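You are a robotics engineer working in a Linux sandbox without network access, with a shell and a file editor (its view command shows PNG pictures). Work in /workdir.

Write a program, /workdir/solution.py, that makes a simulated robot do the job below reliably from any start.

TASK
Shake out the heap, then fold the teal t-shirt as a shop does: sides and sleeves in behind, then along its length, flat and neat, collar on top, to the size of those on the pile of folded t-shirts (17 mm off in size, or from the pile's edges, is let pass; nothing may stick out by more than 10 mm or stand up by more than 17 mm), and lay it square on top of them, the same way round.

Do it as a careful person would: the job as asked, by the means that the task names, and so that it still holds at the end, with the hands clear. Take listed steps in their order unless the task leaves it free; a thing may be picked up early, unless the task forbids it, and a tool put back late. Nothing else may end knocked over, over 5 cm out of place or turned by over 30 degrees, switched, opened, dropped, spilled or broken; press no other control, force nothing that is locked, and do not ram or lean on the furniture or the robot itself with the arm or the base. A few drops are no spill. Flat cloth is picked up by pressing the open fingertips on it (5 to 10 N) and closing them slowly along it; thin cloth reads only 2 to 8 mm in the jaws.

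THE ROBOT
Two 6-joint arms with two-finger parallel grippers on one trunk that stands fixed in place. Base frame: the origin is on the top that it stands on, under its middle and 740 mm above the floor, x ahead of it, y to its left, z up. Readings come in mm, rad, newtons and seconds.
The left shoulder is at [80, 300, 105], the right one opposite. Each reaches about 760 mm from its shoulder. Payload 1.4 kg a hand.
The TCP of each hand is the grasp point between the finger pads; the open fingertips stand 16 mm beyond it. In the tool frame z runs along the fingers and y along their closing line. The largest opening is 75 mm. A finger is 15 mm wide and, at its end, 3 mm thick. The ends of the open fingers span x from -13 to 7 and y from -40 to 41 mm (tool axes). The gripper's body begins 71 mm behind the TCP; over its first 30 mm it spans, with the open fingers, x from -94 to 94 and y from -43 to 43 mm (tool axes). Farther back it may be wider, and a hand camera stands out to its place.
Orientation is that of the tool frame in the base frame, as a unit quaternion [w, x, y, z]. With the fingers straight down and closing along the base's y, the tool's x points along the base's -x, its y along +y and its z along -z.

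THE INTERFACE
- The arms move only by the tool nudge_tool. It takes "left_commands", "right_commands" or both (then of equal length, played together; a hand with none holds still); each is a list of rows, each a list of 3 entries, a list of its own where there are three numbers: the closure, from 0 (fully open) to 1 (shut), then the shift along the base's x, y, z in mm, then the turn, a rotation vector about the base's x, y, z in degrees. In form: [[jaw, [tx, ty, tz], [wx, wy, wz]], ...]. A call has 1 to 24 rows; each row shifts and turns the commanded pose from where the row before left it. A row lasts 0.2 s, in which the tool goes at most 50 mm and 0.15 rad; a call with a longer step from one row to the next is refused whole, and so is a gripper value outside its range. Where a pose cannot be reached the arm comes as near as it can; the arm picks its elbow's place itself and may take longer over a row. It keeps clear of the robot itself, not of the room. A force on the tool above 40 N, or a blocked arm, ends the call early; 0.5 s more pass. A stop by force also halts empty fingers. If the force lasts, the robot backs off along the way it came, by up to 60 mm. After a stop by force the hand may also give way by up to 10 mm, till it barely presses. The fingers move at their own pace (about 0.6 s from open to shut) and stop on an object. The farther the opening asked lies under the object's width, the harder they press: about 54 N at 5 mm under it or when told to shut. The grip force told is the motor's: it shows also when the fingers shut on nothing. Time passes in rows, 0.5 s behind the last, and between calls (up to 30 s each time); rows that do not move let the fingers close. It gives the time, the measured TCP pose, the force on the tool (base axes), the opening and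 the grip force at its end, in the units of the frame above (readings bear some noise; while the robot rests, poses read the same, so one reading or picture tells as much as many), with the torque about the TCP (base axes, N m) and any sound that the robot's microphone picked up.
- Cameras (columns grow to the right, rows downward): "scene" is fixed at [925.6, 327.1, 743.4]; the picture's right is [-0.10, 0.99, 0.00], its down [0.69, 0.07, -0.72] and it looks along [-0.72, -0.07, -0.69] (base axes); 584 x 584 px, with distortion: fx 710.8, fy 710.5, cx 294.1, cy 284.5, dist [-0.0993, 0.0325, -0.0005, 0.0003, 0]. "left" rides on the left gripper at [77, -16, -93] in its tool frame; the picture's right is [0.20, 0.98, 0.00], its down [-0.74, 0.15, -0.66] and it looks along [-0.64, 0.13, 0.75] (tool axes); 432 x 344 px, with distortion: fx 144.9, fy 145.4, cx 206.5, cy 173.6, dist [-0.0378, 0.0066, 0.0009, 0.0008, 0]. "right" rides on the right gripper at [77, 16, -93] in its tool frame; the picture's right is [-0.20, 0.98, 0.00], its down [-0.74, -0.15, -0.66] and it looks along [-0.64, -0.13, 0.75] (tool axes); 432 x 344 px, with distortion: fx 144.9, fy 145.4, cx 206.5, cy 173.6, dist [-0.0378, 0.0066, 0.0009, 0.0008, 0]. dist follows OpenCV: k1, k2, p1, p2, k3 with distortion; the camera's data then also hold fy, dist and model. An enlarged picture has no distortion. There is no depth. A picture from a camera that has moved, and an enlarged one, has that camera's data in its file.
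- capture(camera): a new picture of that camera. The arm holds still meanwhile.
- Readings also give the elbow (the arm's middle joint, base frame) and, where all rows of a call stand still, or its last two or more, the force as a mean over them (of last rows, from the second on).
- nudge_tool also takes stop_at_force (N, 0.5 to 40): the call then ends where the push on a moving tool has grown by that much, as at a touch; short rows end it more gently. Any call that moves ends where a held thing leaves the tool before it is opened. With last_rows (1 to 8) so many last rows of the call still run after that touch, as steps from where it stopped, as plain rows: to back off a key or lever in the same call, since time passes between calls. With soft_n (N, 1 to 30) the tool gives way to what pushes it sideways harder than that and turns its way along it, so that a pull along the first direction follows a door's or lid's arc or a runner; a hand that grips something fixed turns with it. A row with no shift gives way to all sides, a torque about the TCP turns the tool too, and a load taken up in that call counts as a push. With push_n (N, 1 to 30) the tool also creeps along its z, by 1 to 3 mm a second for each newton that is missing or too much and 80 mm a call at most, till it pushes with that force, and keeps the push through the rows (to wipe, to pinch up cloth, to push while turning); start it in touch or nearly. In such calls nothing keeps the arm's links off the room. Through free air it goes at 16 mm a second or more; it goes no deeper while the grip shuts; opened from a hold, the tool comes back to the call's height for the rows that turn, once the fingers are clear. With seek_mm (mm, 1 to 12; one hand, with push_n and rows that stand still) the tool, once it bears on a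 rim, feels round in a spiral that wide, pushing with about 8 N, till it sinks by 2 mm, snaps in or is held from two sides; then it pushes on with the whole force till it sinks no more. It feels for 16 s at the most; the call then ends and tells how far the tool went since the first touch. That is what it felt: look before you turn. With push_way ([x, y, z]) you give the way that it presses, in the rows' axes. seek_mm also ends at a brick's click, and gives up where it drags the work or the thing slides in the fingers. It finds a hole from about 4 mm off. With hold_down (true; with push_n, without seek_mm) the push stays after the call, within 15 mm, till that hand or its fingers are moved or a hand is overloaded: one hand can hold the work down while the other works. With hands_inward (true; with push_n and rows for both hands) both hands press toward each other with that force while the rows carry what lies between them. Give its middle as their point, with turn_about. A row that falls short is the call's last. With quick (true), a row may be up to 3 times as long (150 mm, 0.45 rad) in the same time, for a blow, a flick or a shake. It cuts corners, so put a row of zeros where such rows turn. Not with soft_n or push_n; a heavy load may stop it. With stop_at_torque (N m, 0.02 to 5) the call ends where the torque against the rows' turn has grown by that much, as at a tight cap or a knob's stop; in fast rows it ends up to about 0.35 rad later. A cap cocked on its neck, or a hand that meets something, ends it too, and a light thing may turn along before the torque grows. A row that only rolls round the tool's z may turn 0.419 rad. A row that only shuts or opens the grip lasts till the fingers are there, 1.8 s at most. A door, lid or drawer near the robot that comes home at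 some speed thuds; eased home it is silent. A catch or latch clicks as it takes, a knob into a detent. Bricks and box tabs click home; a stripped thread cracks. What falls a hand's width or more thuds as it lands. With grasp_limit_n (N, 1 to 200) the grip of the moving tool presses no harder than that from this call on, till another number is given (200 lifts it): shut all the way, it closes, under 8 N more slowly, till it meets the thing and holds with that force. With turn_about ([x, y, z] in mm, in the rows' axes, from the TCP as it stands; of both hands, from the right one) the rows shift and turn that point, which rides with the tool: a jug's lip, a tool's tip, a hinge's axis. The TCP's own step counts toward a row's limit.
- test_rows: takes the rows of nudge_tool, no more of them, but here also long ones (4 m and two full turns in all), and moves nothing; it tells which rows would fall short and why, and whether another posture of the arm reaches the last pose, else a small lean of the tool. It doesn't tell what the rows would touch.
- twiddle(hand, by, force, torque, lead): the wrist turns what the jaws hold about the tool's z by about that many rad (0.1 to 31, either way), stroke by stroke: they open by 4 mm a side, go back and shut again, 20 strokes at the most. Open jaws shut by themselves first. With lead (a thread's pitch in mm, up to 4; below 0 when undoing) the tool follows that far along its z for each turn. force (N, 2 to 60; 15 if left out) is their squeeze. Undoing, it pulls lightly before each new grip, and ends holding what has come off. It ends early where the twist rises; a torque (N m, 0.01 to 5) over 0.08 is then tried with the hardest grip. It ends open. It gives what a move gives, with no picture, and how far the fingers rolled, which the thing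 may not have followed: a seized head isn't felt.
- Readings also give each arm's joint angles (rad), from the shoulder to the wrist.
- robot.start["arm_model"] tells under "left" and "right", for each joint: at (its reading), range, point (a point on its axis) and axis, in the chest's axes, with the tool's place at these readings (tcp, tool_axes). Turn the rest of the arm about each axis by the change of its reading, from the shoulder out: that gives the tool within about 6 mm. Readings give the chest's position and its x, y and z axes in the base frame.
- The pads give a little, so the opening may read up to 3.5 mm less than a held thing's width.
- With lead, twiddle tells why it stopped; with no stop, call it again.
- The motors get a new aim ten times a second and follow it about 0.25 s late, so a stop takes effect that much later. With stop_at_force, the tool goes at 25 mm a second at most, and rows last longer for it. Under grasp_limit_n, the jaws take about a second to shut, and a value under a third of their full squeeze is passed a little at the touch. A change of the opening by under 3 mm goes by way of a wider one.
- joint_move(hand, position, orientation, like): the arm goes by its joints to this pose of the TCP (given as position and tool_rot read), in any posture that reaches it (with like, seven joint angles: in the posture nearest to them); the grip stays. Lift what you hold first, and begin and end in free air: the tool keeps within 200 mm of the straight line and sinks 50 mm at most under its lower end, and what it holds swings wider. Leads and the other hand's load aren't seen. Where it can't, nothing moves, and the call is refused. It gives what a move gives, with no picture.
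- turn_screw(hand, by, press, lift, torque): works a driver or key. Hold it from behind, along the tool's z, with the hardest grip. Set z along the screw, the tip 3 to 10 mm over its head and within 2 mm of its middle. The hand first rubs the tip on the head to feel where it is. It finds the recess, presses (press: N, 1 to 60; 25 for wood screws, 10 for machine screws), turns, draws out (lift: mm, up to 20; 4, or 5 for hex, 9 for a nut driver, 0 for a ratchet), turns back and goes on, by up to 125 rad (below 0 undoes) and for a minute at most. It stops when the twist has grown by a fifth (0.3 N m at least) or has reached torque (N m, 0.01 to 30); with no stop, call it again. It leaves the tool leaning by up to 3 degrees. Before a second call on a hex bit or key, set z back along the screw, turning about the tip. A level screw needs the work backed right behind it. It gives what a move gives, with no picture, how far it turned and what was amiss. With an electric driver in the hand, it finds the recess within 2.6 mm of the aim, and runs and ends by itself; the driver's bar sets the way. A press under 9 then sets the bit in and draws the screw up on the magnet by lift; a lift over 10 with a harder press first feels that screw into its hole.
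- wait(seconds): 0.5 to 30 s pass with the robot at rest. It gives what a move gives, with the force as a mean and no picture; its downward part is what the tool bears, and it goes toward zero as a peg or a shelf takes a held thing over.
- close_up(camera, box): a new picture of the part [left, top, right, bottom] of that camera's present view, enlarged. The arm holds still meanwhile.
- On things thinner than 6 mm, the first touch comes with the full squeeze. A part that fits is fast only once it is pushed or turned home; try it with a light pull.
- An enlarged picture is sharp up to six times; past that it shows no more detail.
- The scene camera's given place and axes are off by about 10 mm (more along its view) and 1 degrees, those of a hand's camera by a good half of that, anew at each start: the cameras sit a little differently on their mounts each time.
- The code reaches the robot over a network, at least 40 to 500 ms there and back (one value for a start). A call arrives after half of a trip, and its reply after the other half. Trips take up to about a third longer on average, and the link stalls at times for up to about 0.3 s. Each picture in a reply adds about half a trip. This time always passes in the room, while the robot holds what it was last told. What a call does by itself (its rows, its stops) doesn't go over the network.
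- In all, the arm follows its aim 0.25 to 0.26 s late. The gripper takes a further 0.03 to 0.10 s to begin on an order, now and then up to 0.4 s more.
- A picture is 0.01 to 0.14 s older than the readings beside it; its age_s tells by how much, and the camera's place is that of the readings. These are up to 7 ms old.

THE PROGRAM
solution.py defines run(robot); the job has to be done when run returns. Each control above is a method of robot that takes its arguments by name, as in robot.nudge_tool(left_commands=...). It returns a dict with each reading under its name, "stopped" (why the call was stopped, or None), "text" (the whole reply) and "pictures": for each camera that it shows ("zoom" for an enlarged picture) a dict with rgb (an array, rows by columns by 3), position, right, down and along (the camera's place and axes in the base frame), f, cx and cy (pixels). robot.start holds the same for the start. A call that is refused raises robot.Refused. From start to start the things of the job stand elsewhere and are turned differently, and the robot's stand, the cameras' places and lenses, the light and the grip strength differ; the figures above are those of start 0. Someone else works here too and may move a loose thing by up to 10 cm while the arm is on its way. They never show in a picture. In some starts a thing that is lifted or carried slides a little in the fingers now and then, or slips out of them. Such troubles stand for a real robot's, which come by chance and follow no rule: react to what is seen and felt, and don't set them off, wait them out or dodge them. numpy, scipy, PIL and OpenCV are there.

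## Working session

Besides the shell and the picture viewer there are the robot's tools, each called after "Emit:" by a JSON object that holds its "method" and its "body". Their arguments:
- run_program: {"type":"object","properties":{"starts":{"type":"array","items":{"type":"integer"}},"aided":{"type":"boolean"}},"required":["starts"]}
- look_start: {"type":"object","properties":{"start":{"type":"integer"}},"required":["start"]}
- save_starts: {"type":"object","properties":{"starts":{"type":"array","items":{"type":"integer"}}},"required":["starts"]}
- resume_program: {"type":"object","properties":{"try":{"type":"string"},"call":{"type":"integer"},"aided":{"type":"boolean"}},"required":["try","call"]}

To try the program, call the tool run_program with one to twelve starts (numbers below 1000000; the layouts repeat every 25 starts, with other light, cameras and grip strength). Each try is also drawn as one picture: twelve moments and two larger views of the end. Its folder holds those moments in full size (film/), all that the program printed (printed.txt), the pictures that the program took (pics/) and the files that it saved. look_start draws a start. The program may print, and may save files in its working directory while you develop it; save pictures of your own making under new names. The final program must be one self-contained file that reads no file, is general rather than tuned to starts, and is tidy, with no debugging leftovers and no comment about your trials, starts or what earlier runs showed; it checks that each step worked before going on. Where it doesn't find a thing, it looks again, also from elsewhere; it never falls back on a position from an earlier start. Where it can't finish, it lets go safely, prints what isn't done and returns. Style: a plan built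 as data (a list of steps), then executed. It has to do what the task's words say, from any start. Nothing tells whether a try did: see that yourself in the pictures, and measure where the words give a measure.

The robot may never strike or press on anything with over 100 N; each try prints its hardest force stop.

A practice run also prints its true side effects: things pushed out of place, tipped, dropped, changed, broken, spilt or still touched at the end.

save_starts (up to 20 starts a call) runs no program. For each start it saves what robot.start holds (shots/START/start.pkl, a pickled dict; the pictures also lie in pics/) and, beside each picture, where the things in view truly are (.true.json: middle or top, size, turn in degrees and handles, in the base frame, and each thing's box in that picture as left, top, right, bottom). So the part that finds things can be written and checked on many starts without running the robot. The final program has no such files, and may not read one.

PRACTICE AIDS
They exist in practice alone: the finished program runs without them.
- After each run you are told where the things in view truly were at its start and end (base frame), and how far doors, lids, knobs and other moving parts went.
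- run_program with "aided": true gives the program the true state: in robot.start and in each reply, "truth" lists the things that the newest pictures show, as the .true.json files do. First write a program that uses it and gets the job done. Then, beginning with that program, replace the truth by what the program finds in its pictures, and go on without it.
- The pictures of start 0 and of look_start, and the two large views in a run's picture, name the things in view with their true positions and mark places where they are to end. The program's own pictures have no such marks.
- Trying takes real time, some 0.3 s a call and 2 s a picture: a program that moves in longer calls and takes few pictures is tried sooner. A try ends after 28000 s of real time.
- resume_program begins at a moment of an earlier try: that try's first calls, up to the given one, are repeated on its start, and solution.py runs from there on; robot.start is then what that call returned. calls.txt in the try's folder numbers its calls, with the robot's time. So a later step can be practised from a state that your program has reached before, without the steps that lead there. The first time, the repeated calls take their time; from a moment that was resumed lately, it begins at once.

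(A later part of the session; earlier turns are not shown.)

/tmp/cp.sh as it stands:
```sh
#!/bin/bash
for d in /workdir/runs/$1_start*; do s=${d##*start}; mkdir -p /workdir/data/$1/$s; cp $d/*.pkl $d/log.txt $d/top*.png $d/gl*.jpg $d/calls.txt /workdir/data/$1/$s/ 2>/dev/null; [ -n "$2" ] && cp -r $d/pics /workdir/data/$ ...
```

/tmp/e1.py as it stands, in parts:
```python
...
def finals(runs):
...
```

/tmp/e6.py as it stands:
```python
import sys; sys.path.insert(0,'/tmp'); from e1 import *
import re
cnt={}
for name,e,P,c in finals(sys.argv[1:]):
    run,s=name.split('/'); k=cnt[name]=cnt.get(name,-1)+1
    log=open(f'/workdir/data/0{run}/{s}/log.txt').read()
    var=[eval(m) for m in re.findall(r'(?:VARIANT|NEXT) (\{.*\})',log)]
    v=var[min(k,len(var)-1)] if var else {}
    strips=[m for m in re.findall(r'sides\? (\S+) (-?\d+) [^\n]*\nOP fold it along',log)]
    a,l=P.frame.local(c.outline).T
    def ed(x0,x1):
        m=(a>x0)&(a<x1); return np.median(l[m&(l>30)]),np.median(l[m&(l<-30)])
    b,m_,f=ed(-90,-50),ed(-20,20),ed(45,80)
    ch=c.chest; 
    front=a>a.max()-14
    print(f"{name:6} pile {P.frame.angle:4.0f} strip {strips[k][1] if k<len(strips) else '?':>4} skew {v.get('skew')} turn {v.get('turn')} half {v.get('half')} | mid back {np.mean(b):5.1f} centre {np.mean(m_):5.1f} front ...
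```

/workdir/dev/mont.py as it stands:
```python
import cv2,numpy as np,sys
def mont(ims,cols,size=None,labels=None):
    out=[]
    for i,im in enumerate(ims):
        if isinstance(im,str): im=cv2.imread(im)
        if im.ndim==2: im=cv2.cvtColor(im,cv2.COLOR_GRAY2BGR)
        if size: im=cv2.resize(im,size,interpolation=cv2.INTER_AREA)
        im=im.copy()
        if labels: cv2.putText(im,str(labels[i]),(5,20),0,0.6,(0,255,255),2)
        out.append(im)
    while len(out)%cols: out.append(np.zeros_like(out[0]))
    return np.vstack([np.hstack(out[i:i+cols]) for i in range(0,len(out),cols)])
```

Emit:
{"method": "run_program", "body": {"starts": [26,28,31,32,33,34,35,37,39,42,48,49], "aided": true}}

```text
start 26: the program ran to its end; ended at 461 s after 242 calls; force stops 0; side effects: none; picture: runs/058_start26/film.png
truly, at the start (base frame, mm): teal t-shirt middle [472.0, 137.0, 32.0], its own corners (two of the hem, then the upper outer ends) [[531.0, 84.0, 1.0], [474.0, 129.0, 1.0], [507.0, 241.0, 1.0], [457.0, 44.0, 1.0]], the middle of its top edge [429.0, 212.0, 5.0], 21% lying open; folded orange t-shirt middle [254.0, -185.0, 31.0], turned 35.0 degrees; folded blue t-shirt middle [249.0, -176.0, 10.0], turned 33.0 degrees; pickle crock middle [212.0, 622.0, 61.0], turned 45.0 degrees; stone mortar middle [99.0, 523.0, 45.0], turned 45.0 degrees
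truly, at the end (base frame, mm): teal t-shirt middle [424.0, 258.0, 19.0], its own corners (two of the hem, then the upper outer ends) [[366.0, 47.0, 12.0], [413.0, 160.0, 2.0], [429.0, 317.0, 25.0], [366.0, 173.0, 24.0]], the middle of its top edge [400.0, 377.0, 38.0], 28% lying open; folded orange t-shirt middle [254.0, -185.0, 31.0], turned 35.0 degrees; folded blue t-shirt middle [249.0, -176.0, 10.0], turned 33.0 degrees
string the heap out
shake it out by two corners
shake it out by two corners
lay it flat from its hem
fold the first side in behind
fold the second side in behind
fold it along its length onto the pile
  off in size by 6 mm, off the pile's edges by 4 mm, sticks out by 10 mm, stands up by 10 mm
take it off again by its shoulders
string the heap out
Not done: the teal shirt is not neatly folded on the pile.

start 28: the program ran to its end; ended at 418 s after 215 calls; force stops 0; side effects: none; picture: runs/058_start28/film.png
truly, at the start (base frame, mm): teal t-shirt middle [490.0, 146.0, 32.0], its own corners (two of the hem, then the upper outer ends) [[430.0, 198.0, 1.0], [488.0, 154.0, 1.0], [455.0, 42.0, 1.0], [505.0, 239.0, 1.0]], the middle of its top edge [533.0, 71.0, 5.0], 20% lying open; folded orange t-shirt middle [255.0, -192.0, 31.0], turned 42.0 degrees; folded blue t-shirt middle [248.0, -185.0, 10.0], turned 39.0 degrees; lid middle [212.0, 622.0, 126.0], turned 45.0 degrees; pickle crock middle [212.0, 622.0, 61.0], turned 45.0 degrees; stone mortar middle [99.0, 523.0, 45.0], turned 45.0 degrees
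truly, at the end (base frame, mm): teal t-shirt middle [381.0, 222.0, 19.0], its own corners (two of the hem, then the upper outer ends) [[350.0, 83.0, 2.0], [314.0, 117.0, 2.0], [371.0, 265.0, 18.0], [452.0, 136.0, 1.0]], the middle of its top edge [433.0, 348.0, 23.0], 33% lying open; folded orange t-shirt middle [255.0, -192.0, 31.0], turned 42.0 degrees; folded blue t-shirt middle [248.0, -185.0, 10.0], turned 39.0 degrees
string the heap out
shake it out by two corners
shake it out by two corners
lay it flat from its hem
fold the first side in behind
fold the second side in behind
fold it along its length onto the pile
  off in size by 8 mm, off the pile's edges by 7 mm, sticks out by 24 mm, stands up by 14 mm
string the heap out
Not done: the teal shirt is not neatly folded on the pile.

start 31: the program ran to its end; ended at 472 s after 251 calls; force stops 0; side effects: none; picture: runs/058_start31/film.png
truly, at the start (base frame, mm): teal t-shirt middle [490.0, 146.0, 32.0], its own corners (two of the hem, then the upper outer ends) [[430.0, 198.0, 1.0], [488.0, 154.0, 1.0], [455.0, 42.0, 1.0], [505.0, 239.0, 1.0]], the middle of its top edge [533.0, 71.0, 5.0], 20% lying open; folded orange t-shirt middle [267.0, -187.0, 31.0], turned 50.0 degrees; folded blue t-shirt middle [253.0, -184.0, 10.0], turned 47.0 degrees; lid middle [212.0, 622.0, 126.0], turned 45.0 degrees; pickle crock middle [212.0, 622.0, 61.0], turned 45.0 degrees; stone mortar middle [99.0, 523.0, 45.0], turned 45.0 degrees
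truly, at the end (base frame, mm): teal t-shirt middle [299.0, 237.0, 9.0], its own corners (two of the hem, then the upper outer ends) [[345.0, 451.0, 16.0], [302.0, 229.0, 41.0], [117.0, 85.0, 2.0], [524.0, 274.0, 3.0]], the middle of its top edge [350.0, 78.0, 2.0], 62% lying open; folded orange t-shirt middle [267.0, -187.0, 31.0], turned 50.0 degrees; folded blue t-shirt middle [253.0, -184.0, 10.0], turned 47.0 degrees
string the heap out
shake it out by two corners
lay it flat from its hem
fold the first side in behind
fold the second side in behind
fold it along its length onto the pile
  off in size by 14 mm, off the pile's edges by 10 mm, sticks out by 8 mm, stands up by 10 mm
string the heap out
string the heap out
shake it out by two corners
Not done: the teal shirt is not neatly folded on the pile.

start 32: the program ran to its end; ended at 475 s after 217 calls; force stops 0; side effects: none; picture: runs/058_start32/film.png
truly, at the start (base frame, mm): teal t-shirt middle [472.0, 137.0, 32.0], its own corners (two of the hem, then the upper outer ends) [[531.0, 84.0, 1.0], [474.0, 129.0, 1.0], [507.0, 241.0, 1.0], [457.0, 44.0, 1.0]], the middle of its top edge [429.0, 212.0, 5.0], 21% lying open; folded orange t-shirt middle [211.0, -103.0, 31.0], turned 57.0 degrees; folded blue t-shirt middle [195.0, -104.0, 10.0], turned 54.0 degrees; lid middle [212.0, 622.0, 126.0], turned 45.0 degrees; pickle crock middle [212.0, 622.0, 61.0], turned 45.0 degrees; stone mortar middle [99.0, 523.0, 45.0], turned 45.0 degrees
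truly, at the end (base frame, mm): teal t-shirt middle [386.0, 203.0, 17.0], its own corners (two of the hem, then the upper outer ends) [[332.0, 20.0, 2.0], [319.0, 24.0, 17.0], [422.0, 216.0, 46.0], [399.0, 158.0, 51.0]], the middle of its top edge [483.0, 396.0, 21.0], 30% lying open; folded orange t-shirt middle [211.0, -103.0, 31.0], turned 57.0 degrees; folded blue t-shirt middle [195.0, -104.0, 10.0], turned 54.0 degrees
string the heap out
shake it out by two corners
lay it flat from its hem
fold the first side in behind
fold the second side in behind
fold it along its length onto the pile
  off in size by 3 mm, off the pile's edges by 5 mm, sticks out by 8 mm, stands up by 10 mm
take it off again by its shoulders
string the heap out
Not done: the teal shirt is not neatly folded on the pile.

start 33: the program ran to its end; ended at 467 s after 247 calls; force stops 0; side effects: none; picture: runs/058_start33/film.png
truly, at the start (base frame, mm): teal t-shirt middle [490.0, 146.0, 32.0], its own corners (two of the hem, then the upper outer ends) [[430.0, 198.0, 1.0], [488.0, 154.0, 1.0], [455.0, 42.0, 1.0], [505.0, 239.0, 1.0]], the middle of its top edge [533.0, 71.0, 5.0], 20% lying open; folded orange t-shirt middle [278.0, -161.0, 31.0], turned 44.0 degrees; folded blue t-shirt middle [270.0, -155.0, 10.0], turned 42.0 degrees; pickle crock middle [212.0, 622.0, 61.0], turned 45.0 degrees; stone mortar middle [99.0, 523.0, 45.0], turned 45.0 degrees
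truly, at the end (base frame, mm): teal t-shirt middle [405.0, 255.0, 15.0], its own corners (two of the hem, then the upper outer ends) [[462.0, 380.0, 9.0], [400.0, 198.0, 30.0], [375.0, 196.0, 1.0], [468.0, 192.0, 1.0]], the middle of its top edge [320.0, 131.0, 15.0], 31% lying open; folded orange t-shirt middle [279.0, -161.0, 31.0], turned 44.0 degrees; folded blue t-shirt middle [270.0, -155.0, 10.0], turned 42.0 degrees
string the heap out
shake it out by two corners
lay it flat from its hem
fold the first side in behind
fold the second side in behind
fold it along its length onto the pile
  off in size by 6 mm, off the pile's edges by 4 mm, sticks out by 4 mm, stands up by 6 mm
take it off again by its shoulders
string the heap out
string the heap out
Not done: the teal shirt is not neatly folded on the pile.

start 34: the program ran to its end; ended at 427 s after 223 calls; force stops 0; side effects: none; picture: runs/058_start34/film.png
truly, at the start (base frame, mm): teal t-shirt middle [490.0, 146.0, 32.0], its own corners (two of the hem, then the upper outer ends) [[430.0, 198.0, 1.0], [488.0, 154.0, 1.0], [455.0, 42.0, 1.0], [505.0, 239.0, 1.0]], the middle of its top edge [533.0, 71.0, 5.0], 20% lying open; folded orange t-shirt middle [204.0, -88.0, 31.0], turned 55.0 degrees; folded blue t-shirt middle [188.0, -89.0, 10.0], turned 52.0 degrees; lid middle [212.0, 622.0, 126.0], turned 45.0 degrees; pickle crock middle [212.0, 622.0, 61.0], turned 45.0 degrees; stone mortar middle [99.0, 523.0, 45.0], turned 45.0 degrees
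truly, at the end (base frame, mm): teal t-shirt middle [439.0, 279.0, 18.0], its own corners (two of the hem, then the upper outer ends) [[424.0, 64.0, 2.0], [471.0, 183.0, 1.0], [431.0, 329.0, 37.0], [395.0, 179.0, 39.0]], the middle of its top edge [422.0, 406.0, 21.0], 29% lying open; folded orange t-shirt middle [204.0, -88.0, 31.0], turned 55.0 degrees; folded blue t-shirt middle [188.0, -89.0, 10.0], turned 52.0 degrees; lid middle [212.0, 622.0, 126.0], turned 45.0 degrees
string the heap out
shake it out by two corners
lay it flat from its hem
fold the first side in behind
fold the second side in behind
fold it along its length onto the pile
  off in size by 4 mm, off the pile's edges by 5 mm, sticks out by 8 mm, stands up by 12 mm
take it off again by its shoulders
string the heap out
Not done: the teal shirt is not neatly folded on the pile.

start 35: the program ran to its end; ended at 476 s after 255 calls; force stops 0; side effects: none; picture: runs/058_start35/film.png
truly, at the start (base frame, mm): teal t-shirt middle [490.0, 146.0, 32.0], its own corners (two of the hem, then the upper outer ends) [[430.0, 198.0, 1.0], [488.0, 154.0, 1.0], [455.0, 42.0, 1.0], [505.0, 239.0, 1.0]], the middle of its top edge [533.0, 71.0, 5.0], 20% lying open; folded orange t-shirt middle [256.0, -133.0, 31.0], turned 53.0 degrees; folded blue t-shirt middle [240.0, -133.0, 10.0], turned 51.0 degrees; lid middle [212.0, 622.0, 126.0], turned 45.0 degrees; pickle crock middle [212.0, 622.0, 61.0], turned 45.0 degrees; stone mortar middle [99.0, 523.0, 45.0], turned 45.0 degrees
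truly, at the end (base frame, mm): teal t-shirt middle [429.0, 262.0, 17.0], its own corners (two of the hem, then the upper outer ends) [[406.0, 46.0, 2.0], [458.0, 126.0, 2.0], [389.0, 301.0, 13.0], [334.0, 195.0, 12.0]], the middle of its top edge [462.0, 381.0, 15.0], 31% lying open; folded orange t-shirt middle [256.0, -133.0, 31.0], turned 53.0 degrees; folded blue t-shirt middle [240.0, -133.0, 10.0], turned 51.0 degrees; lid middle [212.0, 622.0, 126.0], turned 45.0 degrees
string the heap out
shake it out by two corners
shake it out by two corners
lay it flat from its hem
fold the first side in behind
fold the second side in behind
fold it along its length onto the pile
  off in size by 5 mm, off the pile's edges by 6 mm, sticks out by 6 mm, stands up by 22 mm
take it off again by its shoulders
string the heap out
Not done: the teal shirt is not neatly folded on the pile.

start 37: the program ran to its end; ended at 459 s after 249 calls; force stops 0; side effects: none; picture: runs/058_start37/film.png
truly, at the start (base frame, mm): teal t-shirt middle [490.0, 146.0, 32.0], its own corners (two of the hem, then the upper outer ends) [[430.0, 198.0, 1.0], [488.0, 154.0, 1.0], [455.0, 42.0, 1.0], [505.0, 239.0, 1.0]], the middle of its top edge [533.0, 71.0, 5.0], 20% lying open; folded orange t-shirt middle [208.0, -90.0, 31.0], turned 48.0 degrees; folded blue t-shirt middle [195.0, -86.0, 10.0], turned 46.0 degrees; lid middle [212.0, 622.0, 126.0], turned 45.0 degrees; pickle crock middle [212.0, 622.0, 61.0], turned 45.0 degrees; stone mortar middle [99.0, 523.0, 45.0], turned 45.0 degrees
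truly, at the end (base frame, mm): teal t-shirt middle [397.0, 271.0, 18.0], its own corners (two of the hem, then the upper outer ends) [[437.0, 438.0, 12.0], [333.0, 316.0, 2.0], [323.0, 162.0, 8.0], [457.0, 260.0, 1.0]], the middle of its top edge [397.0, 119.0, 11.0], 31% lying open; folded orange t-shirt middle [208.0, -90.0, 31.0], turned 48.0 degrees; lid middle [212.0, 622.0, 126.0], turned 45.0 degrees; folded blue t-shirt middle [195.0, -86.0, 10.0], turned 46.0 degrees
string the heap out
shake it out by two corners
lay it flat from its hem
fold the first side in behind
fold the second side in behind
fold it along its length onto the pile
  off in size by 12 mm, off the pile's edges by 6 mm, sticks out by 15 mm, stands up by 12 mm
take it off again by its shoulders
string the heap out
string the heap out
Not done: the teal shirt is not neatly folded on the pile.

start 39: the program ran to its end; ended at 571 s after 248 calls; force stops 0; side effects: none; picture: runs/058_start39/film.png
truly, at the start (base frame, mm): teal t-shirt middle [490.0, 146.0, 32.0], its own corners (two of the hem, then the upper outer ends) [[430.0, 198.0, 1.0], [488.0, 154.0, 1.0], [455.0, 42.0, 1.0], [505.0, 239.0, 1.0]], the middle of its top edge [533.0, 71.0, 5.0], 20% lying open; folded orange t-shirt middle [250.0, -169.0, 31.0], turned 60.0 degrees; folded blue t-shirt middle [235.0, -171.0, 10.0], turned 57.0 degrees; lid middle [212.0, 622.0, 126.0], turned 45.0 degrees; pickle crock middle [212.0, 622.0, 61.0], turned 45.0 degrees; stone mortar middle [99.0, 523.0, 45.0], turned 45.0 degrees
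truly, at the end (base frame, mm): teal t-shirt middle [249.0, -172.0, 56.0], its own corners (two of the hem, then the upper outer ends) [[141.0, -226.0, 42.0], [199.0, -128.0, 49.0], [168.0, -158.0, 49.0], [196.0, -183.0, 47.0]], the middle of its top edge [151.0, -109.0, 39.0], 30% lying open; folded orange t-shirt middle [250.0, -169.0, 31.0], turned 60.0 degrees; folded blue t-shirt middle [235.0, -171.0, 10.0], turned 57.0 degrees
string the heap out
shake it out by two corners
lay it flat from its hem
fold the first side in behind
fold the second side in behind
fold it along its length onto the pile
  off in size by 3 mm, off the pile's edges by 8 mm, sticks out by 4 mm, stands up by 12 mm
take it off again by its shoulders
fold the second side in behind
fold it along its length onto the pile
  off in size by 20 mm, off the pile's edges by 13 mm, sticks out by 6 mm, stands up by 10 mm
Not done: the teal shirt is not neatly folded on the pile.

start 42: the program ran to its end; ended at 498 s after 266 calls; force stops 0; side effects: none; picture: runs/058_start42/film.png
truly, at the start (base frame, mm): teal t-shirt middle [490.0, 146.0, 32.0], its own corners (two of the hem, then the upper outer ends) [[430.0, 198.0, 1.0], [488.0, 154.0, 1.0], [455.0, 42.0, 1.0], [505.0, 239.0, 1.0]], the middle of its top edge [533.0, 71.0, 5.0], 20% lying open; folded orange t-shirt middle [242.0, -122.0, 31.0], turned 15.0 degrees; folded blue t-shirt middle [233.0, -118.0, 10.0], turned 12.0 degrees; lid middle [212.0, 622.0, 126.0], turned 45.0 degrees; pickle crock middle [212.0, 622.0, 61.0], turned 45.0 degrees; stone mortar middle [99.0, 523.0, 45.0], turned 45.0 degrees
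truly, at the end (base frame, mm): teal t-shirt middle [407.0, 281.0, 20.0], its own corners (two of the hem, then the upper outer ends) [[431.0, 478.0, 27.0], [417.0, 349.0, 49.0], [460.0, 133.0, 18.0], [320.0, 248.0, 1.0]], the middle of its top edge [387.0, 186.0, 5.0], 33% lying open; folded orange t-shirt middle [242.0, -122.0, 31.0], turned 15.0 degrees; lid middle [212.0, 622.0, 126.0], turned 45.0 degrees; folded blue t-shirt middle [233.0, -118.0, 10.0], turned 12.0 degrees
string the heap out
shake it out by two corners
lay it flat from its hem
fold the first side in behind
fold the second side in behind
fold it along its length onto the pile
  off in size by 18 mm, off the pile's edges by 17 mm, sticks out by 6 mm, stands up by 8 mm
take it off again by its shoulders
string the heap out
  trouble: stopped in row 4 (left hand): the held thing left the tool; the commanded pose is now the measured one
string the heap out
string the heap out
Not done: the teal shirt is not neatly folded on the pile.

start 48: the program ran to its end; ended at 510 s after 226 calls; force stops 0; side effects: none; picture: runs/058_start48/film.png
truly, at the start (base frame, mm): teal t-shirt middle [472.0, 137.0, 32.0], its own corners (two of the hem, then the upper outer ends) [[531.0, 84.0, 1.0], [474.0, 129.0, 1.0], [507.0, 241.0, 1.0], [457.0, 44.0, 1.0]], the middle of its top edge [429.0, 212.0, 5.0], 21% lying open; folded orange t-shirt middle [251.0, -115.0, 31.0], turned 77.0 degrees; folded blue t-shirt middle [243.0, -115.0, 10.0], turned 74.0 degrees
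truly, at the end (base frame, mm): teal t-shirt middle [391.0, 66.0, 10.0], its own corners (two of the hem, then the upper outer ends) [[470.0, -172.0, 9.0], [597.0, 37.0, 2.0], [373.0, 120.0, 8.0], [289.0, -20.0, 1.0]], the middle of its top edge [261.0, 203.0, 2.0], 66% lying open; folded orange t-shirt middle [251.0, -115.0, 31.0], turned 77.0 degrees; folded blue t-shirt middle [243.0, -115.0, 10.0], turned 74.0 degrees
string the heap out
shake it out by two corners
shake it out by two corners
lay it flat from its hem
fold the first side in behind
fold the second side in behind
fold it along its length onto the pile
  off in size by 31 mm, off the pile's edges by 20 mm, sticks out by 12 mm, stands up by 10 mm
take it off again by its shoulders
Not done: the teal shirt is not neatly folded on the pile.

start 49: the program ran to its end; ended at 532 s after 240 calls; force stops 0; side effects: none; picture: runs/058_start49/film.png
truly, at the start (base frame, mm): teal t-shirt middle [163.0, -131.0, 32.0], its own corners (two of the hem, then the upper outer ends) [[84.0, -135.0, 1.0], [156.0, -126.0, 1.0], [212.0, -229.0, 1.0], [108.0, -54.0, 1.0]], the middle of its top edge [247.0, -153.0, 5.0], 21% lying open; folded orange t-shirt middle [244.0, 195.0, 31.0], turned -83.0 degrees; folded blue t-shirt middle [256.0, 205.0, 10.0], turned -86.0 degrees; lid middle [690.0, -290.0, 126.0], turned -90.0 degrees; pickle crock middle [690.0, -290.0, 61.0], turned -90.0 degrees; stone mortar middle [700.0, -140.0, 45.0], turned -90.0 degrees
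truly, at the end (base frame, mm): teal t-shirt middle [410.0, -177.0, 18.0], its own corners (two of the hem, then the upper outer ends) [[362.0, -79.0, 9.0], [313.0, 37.0, 9.0], [374.0, -140.0, 10.0], [480.0, -233.0, 9.0]], the middle of its top edge [490.0, -269.0, 2.0], 36% lying open; folded orange t-shirt middle [244.0, 195.0, 31.0], turned -83.0 degrees; folded blue t-shirt middle [256.0, 205.0, 10.0], turned -86.0 degrees
string the heap out
shake it out by two corners
lay it flat from its hem
fold the first side in behind
fold the second side in behind
fold it along its length onto the pile
  the shirt does not lie square on the pile
take it off again by its shoulders
string the heap out
Not done: the teal shirt is not neatly folded on the pile.
```

```bash
cd /workdir/dev; /tmp/cp.sh 058; python /tmp/e6.py 058; cat tops2.py; for s in 26 28 31 32 33 34 35 37 39 42 48 49; do echo == $s; grep 'VARIANT\|RESULT\|shoulders?\|  cost' /workdir/data/058/$s/log.txt | cut -c1-200; grep '^OP\|^END' /workdir/data/058/$s/log.txt | awk '{printf "%s%s:%s ", $2,$3,$NF}'; echo; done
```

```text
/dev/vda        252G   12G   70G  15% /
58/26  pile  125 strip  133 skew 2.5 turn 1.2 half 40 | mid back   5.5 centre   3.0 front  -3.8 | w 168 182 186 (pile 179) | axis  -4.0 | chest  -3.0 print [-43.   2.] collar -0
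58/28  pile  132 strip  136 skew 4 turn 1.2 half 40 | mid back   5.5 centre   5.3 front   5.9 | w 158 178 186 (pile 178) | axis   0.1 | chest  13.8 print [-50.  11.] collar 16
58/31  pile  139 strip  137 skew 2.5 turn 1.2 half 40 | mid back  -3.7 centre   1.3 front   4.1 | w 153 162 165 (pile 177) | axis   3.4 | chest   4.3 print [-44.  -4.] collar -6
58/32  pile  148 strip  136 skew 4 turn 1.2 half 40 | mid back  -0.3 centre   1.1 front   0.3 | w 157 168 180 (pile 177) | axis   0.3 | chest   4.0 print [-42.   1.] collar 1
58/33  pile  134 strip  135 skew 2.5 turn 1.2 half 40 | mid back  -3.6 centre  -1.2 front  -0.9 | w 162 171 175 (pile 176) | axis   1.2 | chest  -0.1 print [-46.  -7.] collar -10
58/34  pile  148 strip  133 skew 4 turn 1.2 half 40 | mid back  -2.2 centre  -1.6 front  -2.1 | w 157 170 182 (pile 173) | axis   0.0 | chest  -4.0 print [-43.  -4.] collar 3
58/35  pile  145 strip  135 skew 2.5 turn 1.2 half 40 | mid back  -0.6 centre   5.2 front   1.9 | w 163 180 183 (pile 177) | axis   1.1 | chest   5.8 print [-41.  -7.] collar -6
58/37  pile  139 strip  133 skew 4 turn 1.2 half 40 | mid back  -4.7 centre   0.4 front   1.2 | w 151 169 190 (pile 175) | axis   2.5 | chest  10.5 print [-41.  -6.] collar -2
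58/39  pile  151 strip  133 skew 2.5 turn 1.2 half 40 | mid back  -5.7 centre  -7.1 front  -7.1 | w 161 178 184 (pile 176) | axis  -0.6 | chest   3.0 print [-48.  -7.] collar 4
58/39  pile  151 strip  130 skew 2.5 turn 1.2 half 40 | mid back   3.4 centre   2.9 front   2.3 | w 179 194 201 (pile 177) | axis  -0.5 | chest   4.2 print [-27. -14.] collar -16
58/42  pile  108 strip  126 skew 4 turn 1.2 half 40 | mid back  -3.7 centre  -8.7 front   0.3 | w 169 193 180 (pile 174) | axis   1.7 | chest  -0.0 print [-49. -15.] collar -9
58/48  pile  169 strip  136 skew 2.5 turn 1.2 half 40 | mid back  -0.4 centre   0.1 front  -8.8 | w 166 197 200 (pile 174) | axis  -3.6 | chest -15.3 print [-45.  -1.] collar -7
58/49  pile    6 strip  -45 skew 4 turn 1.2 half 40 | mid back  13.4 centre   7.9 front  -9.7 | w 159 173 149 (pile 172) | axis -10.0 | chest -22.2 print [-39.  -8.] collar 14
import sys,glob,os,re; sys.path.insert(0,'/workdir/dev')
from mont import *
run=sys.argv[1]; w=int(sys.argv[3]); n=int(sys.argv[4]); ims=[]; lab=[]
K={'string':'S','shake':'K','lay it':'H','fold the first':'A','fold the second':'B','fold it along':'P'}
for s in sys.argv[2].split(','):
    d=f'/workdir/data/{run}/{s}'; d=d if glob.glob(d+'/top*') else f'/workdir/runs/{run}_start{s}'; row=[]; op=''; started=s in sys.argv[5:]
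    for l in open(d+'/log.txt'):
        if l.startswith('OP '): op=next(v for k,v in K.items() if l[3:].startswith(k))
        m=re.match(r'SEEN k(\d+)',l)
        if m and started and op not in('A','B','P') or m and op=='': row.append((cv2.imread(f'{d}/top{m.group(1)}.png')[30:330,60:440],f'{s}:{m.group(1)} {op}')) if started else 0
        if m and op=='P': started=True
    row+=[(np.zeros((10,10,3),np.uint8),'')]*(-len(row)%n); ims+=[a for a,b in row]; lab+=[b for a,b in row]
cv2.imwrite('/workdir/dev/m1.png',mont(ims,n,(w,int(w*300/380)),lab))
== 26
VARIANT {'first': -15.5, 'second': -8.5, 'hem': -9.5, 'crease': -6, 'half': 40, 'turn': 1.2, 'again': 1, 'skew': 2.5, 'deep': 46, 'thin': 0.63}
RESULT back,right,front,left 3,4,2,2 size 5,6 bulges 10,2,2 ledges 0,0 hump 10.0 pile 221 179 31.5
  shoulders? 114,-5 -3 -1,1,-2,5,0,-1,-1,2,5,3,2,-1,1,1
  cost 89
stringthe:1 shakeit:6 shakeit:11 layit:17 foldthe:20 foldthe:23 foldit:27 takeit:38 stringthe:46 min53:53 
== 28
VARIANT {'first': -15.5, 'second': -8.5, 'hem': -9.5, 'crease': -6, 'half': 40, 'turn': 1.2, 'again': 1, 'skew': 4, 'deep': 46, 'thin': 0.63}
RESULT back,right,front,left 3,-2,5,7 size 8,5 bulges 8,6,8 ledges 24,0 hump 14.0 pile 213 178 31.5
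  shoulders? 110,1 -2 -1,-8,1,-7,2,8,4,3,-1,-4,-2,-1,1,1
  cost 952
stringthe:1 shakeit:7 shakeit:12 layit:18 foldthe:22 foldthe:26 foldit:30 stringthe:41 min52:52 
== 31
VARIANT {'first': -15.5, 'second': -8.5, 'hem': -9.5, 'crease': -6, 'half': 40, 'turn': 1.2, 'again': 1, 'skew': 2.5, 'deep': 36, 'thin': 0.63}
RESULT back,right,front,left 2,-10,2,-3 size 4,-14 bulges 2,8,3 ledges 0,0 hump 10.0 pile 209 177 31.5
  shoulders? 106,8 4 0,0,1,2,-2,-2,-7,-6,-5,-3,-5,-6,-6,-7
  cost 625
stringthe:1 shakeit:7 layit:12 foldthe:16 foldthe:19 foldit:22 stringthe:33 stringthe:41 shakeit:49 min54:54 
== 32
VARIANT {'first': -15.5, 'second': -8.5, 'hem': -9.5, 'crease': -6, 'half': 40, 'turn': 1.2, 'again': 1, 'skew': 4, 'deep': 36, 'thin': 0.63}
RESULT back,right,front,left -5,-2,2,-1 size -3,-2 bulges 8,6,2 ledges 0,0 hump 10.0 pile 222 177 31.5
  shoulders? 116,2 1 -2,0,2,2,0,-2,-1,-1,-2,-3,-2,-4,-3,0
  cost 26
stringthe:1 shakeit:7 layit:13 foldthe:17 foldthe:21 foldit:25 takeit:39 stringthe:48 min53:53 
== 33
VARIANT {'first': -15.5, 'second': -8.5, 'hem': -9.5, 'crease': -6, 'half': 40, 'turn': 1.2, 'again': 1, 'skew': 2.5, 'deep': 46, 'thin': 0.5}
RESULT back,right,front,left 3,-2,-1,-4 size 2,-6 bulges 3,4,3 ledges 0,0 hump 6.0 pile 212 176 31.5
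  shoulders? 107,0 1 0,3,0,7,-6,-2,-2,-2,-2,0,0,-2,-3,-2
  cost 166
stringthe:1 shakeit:8 layit:13 foldthe:17 foldthe:20 foldit:23 takeit:32 stringthe:41 stringthe:48 min54:54 
== 34
VARIANT {'first': -15.5, 'second': -8.5, 'hem': -9.5, 'crease': -6, 'half': 40, 'turn': 1.2, 'again': 1, 'skew': 4, 'deep': 46, 'thin': 0.5}
RESULT back,right,front,left -2,5,0,0 size -2,4 bulges 8,7,2 ledges 0,0 hump 12.0 pile 216 173 31.5
  shoulders? 110,-1 0 0,-2,5,0,1,0,-1,0,-1,-2,-1,-1,-1,3
  cost 11
stringthe:1 shakeit:7 layit:12 foldthe:16 foldthe:19 foldit:22 takeit:34 stringthe:42 min51:51 
== 35
VARIANT {'first': -15.5, 'second': -8.5, 'hem': -9.5, 'crease': -6, 'half': 40, 'turn': 1.2, 'again': 1, 'skew': 2.5, 'deep': 36, 'thin': 0.5}
RESULT back,right,front,left -4,-1,3,6 size -2,5 bulges 6,4,4 ledges 0,0 hump 22.0 pile 216 177 31.5
  shoulders? 108,11 4 -7,1,5,5,0,-3,0,3,1,0,0,0,1,5
  cost 261
stringthe:1 shakeit:7 shakeit:12 layit:17 foldthe:21 foldthe:24 foldit:29 takeit:38 stringthe:46 min53:53 
== 37
VARIANT {'first': -15.5, 'second': -8.5, 'hem': -9.5, 'crease': -6, 'half': 40, 'turn': 1.2, 'again': 1, 'skew': 4, 'deep': 36, 'thin': 0.5}
RESULT back,right,front,left -6,6,6,6 size 0,12 bulges 14,13,3 ledges 15,0 hump 12.0 pile 216 175 31.5
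  shoulders? 113,7 4 -1,-4,3,1,3,-1,1,-2,-2,-5,-4,-5,0,4
  cost 44
stringthe:1 shakeit:6 layit:11 foldthe:16 foldthe:18 foldit:21 takeit:30 stringthe:38 stringthe:45 min52:52 
== 39
VARIANT {'first': -15.5, 'second': -8.5, 'hem': -9.5, 'crease': -6, 'half': 40, 'turn': 1.2, 'again': 1, 'skew': 2.5, 'deep': 46, 'thin': 0.63}
RESULT back,right,front,left 2,8,-5,-6 size -3,3 bulges 4,4,3 ledges 0,0 hump 12.0 pile 215 176 31.5
  shoulders? 102,-9 -2 -3,1,10,1,-1,-1,2,1,-1,-2,-1,-1,1,0
  cost 200
RESULT back,right,front,left -4,7,9,13 size 5,20 bulges 6,5,2 ledges 0,0 hump 10.0 pile 215 177 31.5
stringthe:1 shakeit:7 layit:14 foldthe:18 foldthe:22 foldit:26 takeit:38 foldthe:47 foldit:52 min57:57 
== 42
VARIANT {'first': -15.5, 'second': -8.5, 'hem': -9.5, 'crease': -6, 'half': 40, 'turn': 1.2, 'again': 1, 'skew': 4, 'deep': 46, 'thin': 0.63}
RESULT back,right,front,left 9,17,-1,1 size 8,18 bulges 6,4,4 ledges 0,0 hump 8.0 pile 216 174 31.5
  shoulders? 111,1 1 1,2,-2,4,-1,-1,0,2,4,3,4,14,18,0
  cost 11
stringthe:1 shakeit:7 layit:11 foldthe:16 foldthe:19 foldit:22 takeit:31 stringthe:39 stringthe:42 stringthe:49 min54:54 
== 48
VARIANT {'first': -15.5, 'second': -8.5, 'hem': -9.5, 'crease': -6, 'half': 40, 'turn': 1.2, 'again': 1, 'skew': 2.5, 'deep': 36, 'thin': 0.63}
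RESULT back,right,front,left 3,20,-2,12 size 1,31 bulges 12,5,7 ledges 0,12 hump 10.0 pile 218 174 31.5
  shoulders? 106,-24 -8 0,0,-2,1,1,0,13,25,14,3,1,1,1,2
  cost 168
stringthe:1 shakeit:7 shakeit:14 layit:18 foldthe:23 foldthe:27 foldit:34 takeit:44 min52:52 
== 49
VARIANT {'first': -15.5, 'second': -8.5, 'hem': -9.5, 'crease': -6, 'half': 40, 'turn': 1.2, 'again': 1, 'skew': 4, 'deep': 36, 'thin': 0.63}
RESULT none 3,0,3,8 0.9260327803195453 False
  shoulders? 110,-3 -5 12,-1,-7,4,-2,7,-17,-1,5,1,1,2,-1,-6
  cost 7
stringthe:1 shakeit:7 layit:13 foldthe:18 foldthe:22 foldit:26 takeit:39 stringthe:47 min54:54 
```

```bash
cd /workdir/dev; cat > /tmp/e7.py <<'EOF'
import sys; sys.path.insert(0,'/tmp'); from e1 import *
ims=[];lab=[]
for name,e,P,c in finals(sys.argv[1:]):
    ims.append(top(c.views[-1],P.height+28,P.frame,140,1.3,(229,189),.95)); lab.append(name)
cv2.imwrite('/workdir/dev/m1.png',mont(ims,5,None,lab))
EOF
python /tmp/e7.py 058
```

```text
(no output)
```

View /workdir/dev/m1.png

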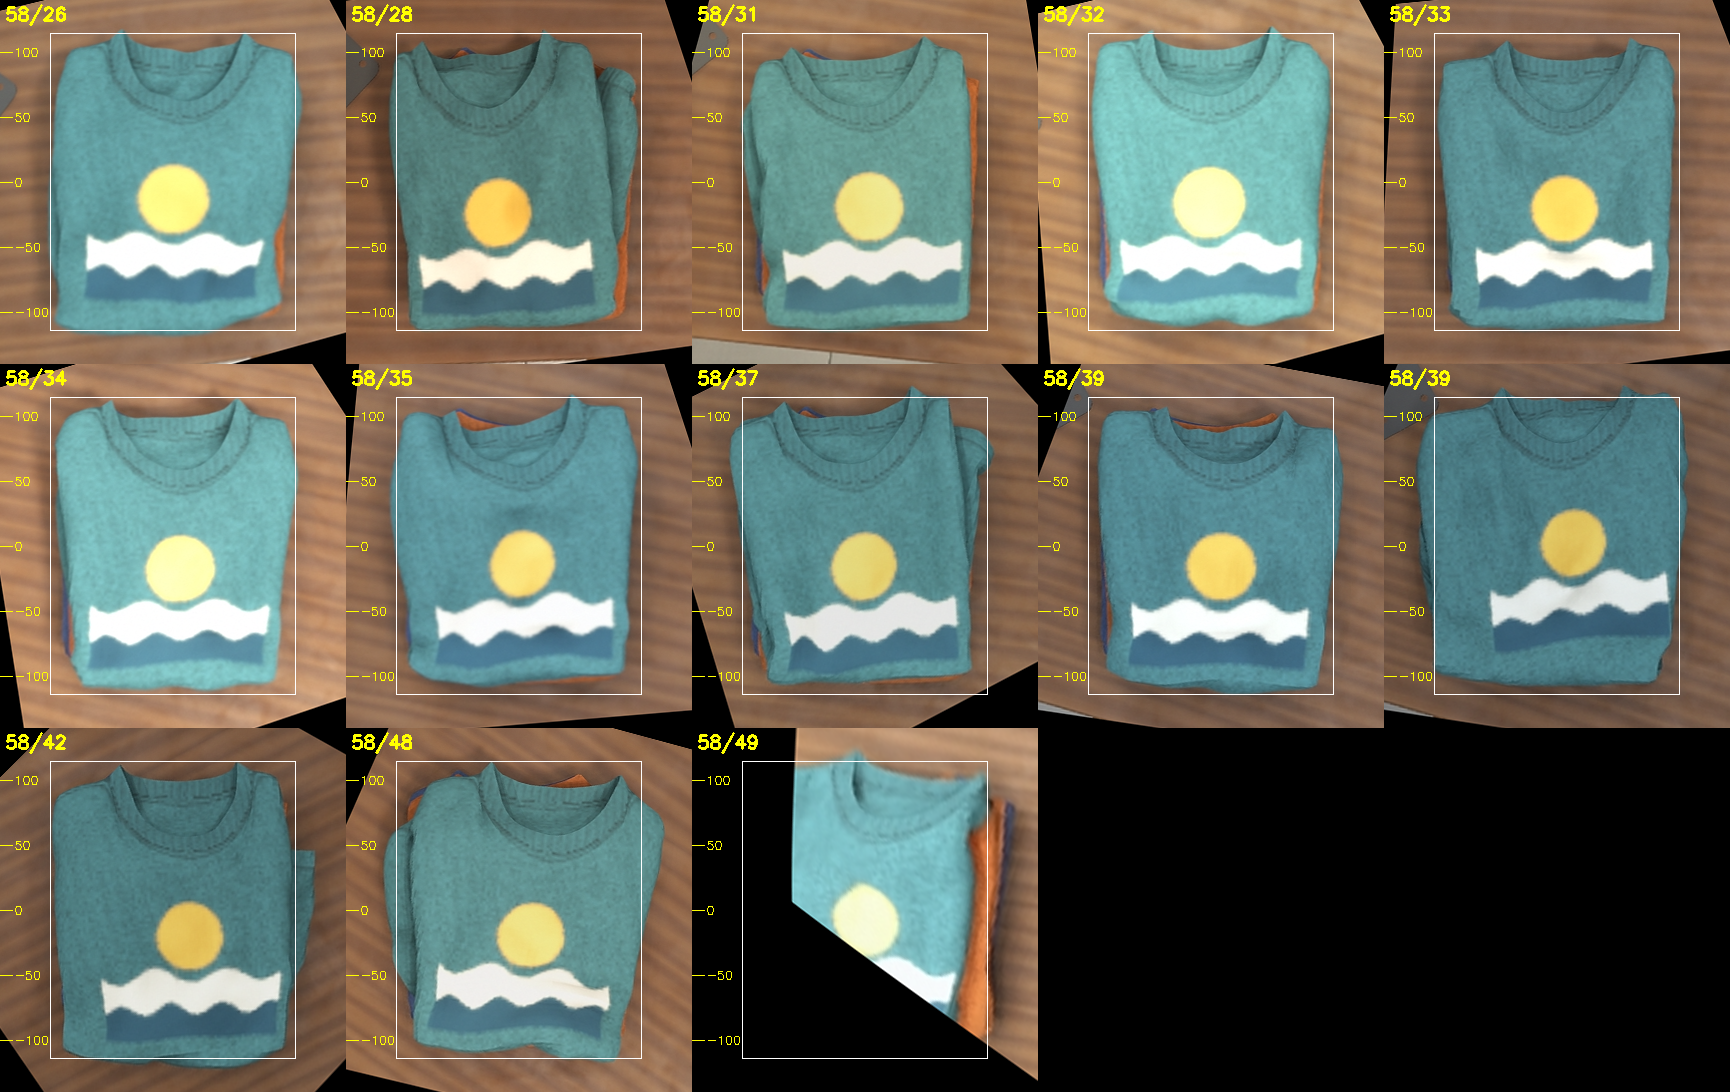

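```bash
cd /workdir/dev; sed -i "s/'fold it along':'P'}/'fold it along':'P','take it':'U'}/" tops2.py; python tops2.py 058 26,28,31,32,33,34,35,37,39,42,48,49 290 3 ; python - <<'EOF'
import cv2,numpy as np
im=cv2.imread('/workdir/dev/m1.png'); h=im.shape[0]//2; cv2.imwrite('/workdir/dev/m1.png',np.hstack([im[:h],im[h:2*h]])); print(im.shape)
EOF
for s in 26 28 31 32 33 34 35 37 39 42 48 49; do echo == $s; awk '/RESULT/{f=1} f' /workdir/data/058/$s/log.txt | grep '^OP\|sides?\|pinch.shut\|flap.shake\|SEEN' | awk '/pinch.shut/{n++; if(n%2)next} {print}' | sed -e 's/ e -\?[0-9]*,[-0-9]*,[-0-9]* F [-0-9,]*//g' | cut -c1-150; done
```

```text
(2964, 870, 3)
== 26
OP take it off again by its shoulders min 38
  pinch.shut t=390.2 r15 | l 272,-111,56 op 4.7 | r 168,-164,49 op 2.5 gap 28  
SEEN k021 area 89152 mid 349,47 print 303,104 ('[[[457,-130,4],[539,-14,2],[291,117,9],[225,19,1]],[194,184,2]]', 0.59, 32.0)
  sides? 188,184 136 8,15,23,36,36,24,20,15,12,4,-2,24,31,39,45,49,48,47,45,45,45,39,-1,-7,-19,8,1,0 -420,6 -139,-23
  sides? 172,162 139 -10,-2,8,23,18,8,6,2,-1,-5,-12,1,-19,-29,10,-3,2 -414,-1 -136,-43
OP string the heap out min 46
  pinch.shut t=423.9 r19 | l 259,211,5 op 3.4  
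  flap.shake t=434.7 r83 | l 315,47,623 op 2.4  
SEEN k023 area 38440 mid 434,226 print None ('[[[366,47,12],[413,160,2],[429,317,25],[366,173,24]],[400,377,38]]', 0.28, 71.0)
== 28
OP string the heap out min 41
  pinch.shut t=390.1 r92 | l 215,-111,49 op 2.0  
  flap.shake t=399.7 r73 | l 267,-75,617 op 2.0  
SEEN k021 area 47548 mid 379,208 print None ('[[[350,83,2],[314,117,2],[371,265,18],[452,136,1]],[433,348,23]]', 0.33, 71.0)
== 31
OP string the heap out min 33
  pinch.shut t=340.3 r16 | l 241,-106,49 op 2.4  
  flap.shake t=350.4 r57 | l 290,-93,570 op 2.3  
SEEN k019 area 55076 mid 406,226 print None ('[[[375,38,15],[320,97,2],[335,255,20],[490,168,10]],[446,372,27]]', 0.37, 51.0)
OP string the heap out min 41
  pinch.shut t=381.7 r10 | l 388,56,4 op 1.8  
  flap.shake t=391.2 r58 | l 369,123,585 op 1.9  
SEEN k021 area 45368 mid 373,206 print None ('[[[449,399,21],[400,167,52],[259,33,1],[396,156,8]],[257,130,3]]', 0.33, 61.0)
OP shake it out by two corners min 49
  pinch.shut t=439.7 r15 | l 443,400,0 op 3.6 | r 283,42,2 op 4.8 gap 189  
SEEN k023 area 88560 mid 328,218 print 321,199 ('[[[345,451,16],[302,229,41],[117,85,2],[524,274,3]],[350,78,2]]', 0.62, 46.0)
== 32
OP take it off again by its shoulders min 39
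  pinch.shut t=397.5 r27 | l 174,-21,49 op 6.3 | r 110,-116,51 op 2.0 gap 27  
SEEN k019 area 92288 mid 358,75 print 316,120 ('[[[436,-143,2],[556,24,2],[356,217,1],[243,2,1]],[220,219,2]]', 0.61, 42.0)
  sides? 224,235 129 32,48,54,59,32,11,13,11,13,0,-1,18,33,44,45,29,27,28,33,48,58,33,1,-8,-1,-1,2,8 -421,7 -147,0
  sides? 177,179 141 -2,7,20,29,2,-9,-5,4,0,0,13,1,-16,-27,3,-3,6 -408,1 -146,-40
OP string the heap out min 48
  pinch.shut t=441.6 r12 | l 252,234,1 op 1.6  
  flap.shake t=453.0 r41 | l 332,67,599 op 1.0  
SEEN k021 area 43972 mid 382,196 print None ('[[[332,20,2],[319,24,17],[422,216,46],[399,158,51]],[483,396,21]]', 0.3, 51.0)
== 33
OP take it off again by its shoulders min 32
  pinch.shut t=342.6 r37 | l 272,-87,51 op 4.5 | r 190,-171,51 op 5.1 gap 32  
SEEN k019 area 90440 mid 351,63 print 310,113 ('[[[435,-131,2],[550,16,2],[359,206,1],[253,17,1]],[215,217,2]]', 0.61, 39.0)
  sides? 224,226 134 38,64,77,76,58,53,52,51,46,41,36,9,21,29,16,3,2,1,0,-1,-1,8,-1,-7,4,-8,-1,5 -407,3 -141,18
  sides? 168,153 143 -6,2,10,14,-1,-4,1,1,0,-2,9,-4,-22,-30,3,0,7 -401,4 -138,-53
OP string the heap out min 41
  pinch.shut t=376.9 r7 | l 288,230,3 op 3.8  
  flap.shake t=388.2 r80 | l 338,43,598 op 3.3  
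SEEN k021 area 36928 mid 450,223 print None ('[[[395,29,4],[384,131,2],[405,295,23],[407,145,33]],[442,385,28]]', 0.28, 61.0)
OP string the heap out min 48
  pinch.shut t=428.3 r15 | l 428,62,4 op 3.3  
  flap.shake t=437.5 r46 | l 395,126,591 op 3.4  
SEEN k023 area 43724 mid 416,254 print None ('[[[462,380,9],[400,198,30],[375,196,1],[468,192,1]],[320,131,15]]', 0.31, 50.0)
== 34
OP take it off again by its shoulders min 34
  pinch.shut t=351.0 r19 | l 186,-3,51 op 6.6 | r 123,-98,54 op 2.9 gap 27  
SEEN k019 area 49700 mid 327,105 print 333,127 ('[[[484,91,2],[334,183,1],[314,116,6],[275,-13,30]],[280,183,2]]', 0.35, 61.0)
  sides? 244,212 138 37,62,75,60,36,17,-6,-33,-60,-88,-115,-3,0,2,2,5,3,-3,-11,-36,-65,-95,-19,-14,-7,-1,0,-6 -258,-1 -123,2
  sides? 237,187 141 38,58,58,39,17,-1,-24,-50,-76,-103,-130,1,-2,0,13,-1,-10 -248,7 -112,-14
OP string the heap out min 42
  pinch.shut t=389.1 r14 | l 299,220,4 op 3.4  
  flap.shake t=399.8 r77 | l 342,83,587 op 3.3  
SEEN k021 area 41288 mid 432,267 print None ('[[[424,64,2],[471,183,1],[431,329,37],[395,179,39]],[422,406,21]]', 0.29, 70.0)
== 35
OP take it off again by its shoulders min 38
  pinch.shut t=401.2 r19 | l 234,-52,55 op 3.5 | r 166,-154,47 op 4.0 gap 29  
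SEEN k021 area 96228 mid 373,85 print 336,137 ('[[[464,-128,3],[569,32,6],[375,222,1],[236,-4,17]],[240,224,2]]', 0.63, 44.0)
  sides? 221,214 132 18,34,48,54,29,5,4,6,5,-2,-10,51,75,75,59,53,57,61,61,62,60,34,-1,-9,-16,16,2,-1 -406,5 -135,-34
  sides? 186,163 144 -4,11,23,16,-4,-9,-2,4,3,2,-3,-4,-21,-33,1,0,3 -396,3 -137,-66
OP string the heap out min 46
  pinch.shut t=438.9 r10 | l 307,250,5 op 2.6  
  flap.shake t=449.6 r82 | l 334,77,608 op 2.6  
SEEN k023 area 42480 mid 424,246 print None ('[[[406,46,2],[458,126,2],[389,301,13],[334,195,12]],[462,381,15]]', 0.31, 55.0)
== 37
OP take it off again by its shoulders min 30
  pinch.shut t=333.3 r26 | l 186,0,51 op 3.8 | r 113,-90,51 op 4.6 gap 30  
SEEN k019 area 72984 mid 334,71 print 294,110 ('[[[447,-116,2],[527,-41,21],[353,146,9],[247,4,1]],[211,212,2]]', 0.5, 46.0)
  sides? 204,217 133 29,40,43,41,27,13,7,1,-6,-12,-10,3,2,16,29,11,2,1,-1,-2,-2,-4,0,-3,-6,3,3,2 -411,5 -140,6
  sides? 170,171 144 0,11,12,15,1,-2,-2,-3,-6,2,5,4,-7,-21,0,-4,7 -408,5 -137,-22
OP string the heap out min 38
  pinch.shut t=370.4 r14 | l 263,229,2 op 2.6  
  flap.shake t=380.8 r40 | l 344,57,576 op 2.2  
SEEN k021 area 46912 mid 400,246 print None ('[[[419,51,2],[436,118,1],[356,295,11],[387,193,22]],[452,432,23]]', 0.33, 50.0)
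OP string the heap out min 45
  pinch.shut t=419.7 r12 | l 413,75,2 op 2.8  
  flap.shake t=429.1 r54 | l 381,157,590 op 2.8  
SEEN k023 area 42812 mid 400,285 print None ('[[[437,438,12],[333,316,2],[323,162,8],[457,260,1]],[397,119,11]]', 0.31, 64.0)
== 39
OP take it off again by its shoulders min 38
  pinch.shut t=421.9 r26 | l 259,-88,50 op 7.1 | r 191,-189,49 op 5.2 gap 32  
SEEN k019 area 84404 mid 374,47 print 323,98 ('[[[429,-177,2],[541,30,2],[315,121,14],[311,117,1]],[221,201,2]]', 0.57, 33.0)
  sides? 218,197 130 1,6,9,7,7,3,3,2,0,-1,-4,25,29,36,43,49,50,52,51,53,59,34,1,-1,-11,8,-1,-1 -423,5 -143,-16
  sides? 211,189 132 -5,1,3,3,3,0,1,0,0,-1,-2,5,-6,-13,11,-3,1 -418,2 -142,-21
OP fold the second side in behind min 47
  pinch.shut t=479.9 r16 | l 287,223,1 op 3.4 | r 516,-33,0 op 2.9 gap 66  
SEEN k021 area 72440 mid 361,42 print 329,107 ('[[[431,-171,2],[464,-99,2],[217,124,13],[310,121,1]],[221,210,2]]', 0.49, 36.0)
  sides? 223,210 130 8,10,11,11,12,10,10,10,9,7,4,2,0,2,3,3,5,4,3,5,6,6,-1,0,-5,3,1,-1 -426,6 -147,-16
OP fold it along its length onto the pile min 52
  pinch.shut t=533.2 r10 | l 400,64,6 op 7.5 | r 326,17,4 op 6.7 gap 29  
SEEN k025 area 41692 mid 259,-168 print 295,-171 ('[[[141,-226,42],[199,-128,49],[168,-158,49],[196,-183,47]],[151,-109,39]]', 0.3, 80.0)
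== 42
OP take it off again by its shoulders min 31
  pinch.shut t=345.8 r19 | l 283,-45,46 op 3.2 | r 168,-83,48 op 2.7 gap 31  
SEEN k019 area 83832 mid 354,90 print 315,138 ('[[[418,-90,2],[545,30,2],[402,197,6],[267,154,1]],[218,233,3]]', 0.55, 36.0)
  sides? 192,227 133 6,5,2,1,1,1,1,-1,0,2,0,36,49,50,54,41,39,40,42,44,48,40,3,-9,-7,11,0,2 -417,0 -149,-30
  sides? 188,225 134 3,2,-1,-1,0,-1,0,-1,0,2,1,3,-10,-8,9,-1,1 -416,-2 -150,-32
OP string the heap out min 39
  pinch.shut t=381.1 r16 | l 255,253,0 op 2.3  
  flap.shake t=389.3 r18 | l 420,122,536 op 0.0 stopped in row 4 (left hand): the held thing left the tool; the commanded pose is now the measured one
SEEN k021 area 44036 mid 415,138 print None ('[[[354,-3,2],[395,66,2],[462,171,11],[305,132,12]],[493,251,2]]', 0.31, 59.0)
  sides? 246,248 132 -61,-42,-32,-10,10,25,20,0,-23,-51,-80,-56,-28,0,29,58,55,26,-2,-30,-59,-89,-91,-97,-96,-97,-100,-92 -277,-100 False
  sides? 442,276 74 -38,-14,6,20,18,0,2,-7,-26,-47,-72,-32,-55,-68,19,0,-17 -291,25 False
OP string the heap out min 42
  pinch.shut t=406.8 r17 | l 537,255,0 op 3.0  
  flap.shake t=416.0 r54 | l 368,99,602 op 1.4  
SEEN k023 area 67176 mid 390,231 print 431,385 ('[[[339,63,12],[478,74,12],[491,296,10],[318,236,11]],[446,398,3]]', 0.47, 45.0)
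OP string the heap out min 49
  pinch.shut t=458.4 r13 | l 344,72,1 op 2.0  
  flap.shake t=468.0 r33 | l 363,146,596 op 2.1  
SEEN k025 area 46572 mid 398,313 print None ('[[[431,478,27],[417,349,49],[460,133,18],[320,248,1]],[387,186,5]]', 0.33, 65.0)
== 48
OP take it off again by its shoulders min 44
  pinch.shut t=479.9 r31 | l 208,-22,49 op 4.4 | r 171,-128,48 op 3.2 gap 24  
SEEN k021 area 96460 mid 398,62 print 344,116 ('[[[470,-172,9],[597,37,2],[373,120,8],[289,-20,1]],[261,203,2]]', 0.66, 53.0)
  sides? 259,226 127 25,44,54,55,50,25,15,0,-3,12,5,13,29,40,48,52,57,60,66,72,62,35,1,-6,-1,-2,6,11 -429,12 -139,-2
  sides? 216,185 135 -4,10,15,19,19,-1,-10,-23,-1,1,0,-1,-22,-30,8,-4,5 -419,0 -139,-41
== 49
OP take it off again by its shoulders min 39
  pinch.shut t=449.2 r22 | l 322,262,46 op 2.5 | r 308,144,50 op 4.6 gap 30  
SEEN k019 area 94440 mid 310,-96 print 394,-172 ('[[[210,76,20],[106,-102,2],[266,-209,4],[445,-4,7]],[452,-219,2]]', 0.63, 41.0)
  sides? 483,-226 -44 16,29,40,46,25,2,1,0,1,1,-5,14,27,44,60,59,58,70,84,96,66,36,-2,-4,-15,5,3,1 -411,6 -102,-22
  sides? 494,-220 -23 0,-3,1,7,12,10,-3,-8,-4,0,2,0,2,2,-12,-17,-9 -412,2 -111,6
OP string the heap out min 47
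  pinch.shut t=491.8 r15 | r 492,-120,3 op 0.0  
  pinch.shut t=499.1 r23 | r 489,-119,2 op 2.4  
  flap.shake t=509.1 r43 | r 291,-56,605 op 2.6  
SEEN k021 area 44648 mid 372,-128 print None ('[[[362,-79,9],[313,37,9],[374,-140,10],[480,-233,9]],[490,-269,2]]', 0.36, 46.0)
```

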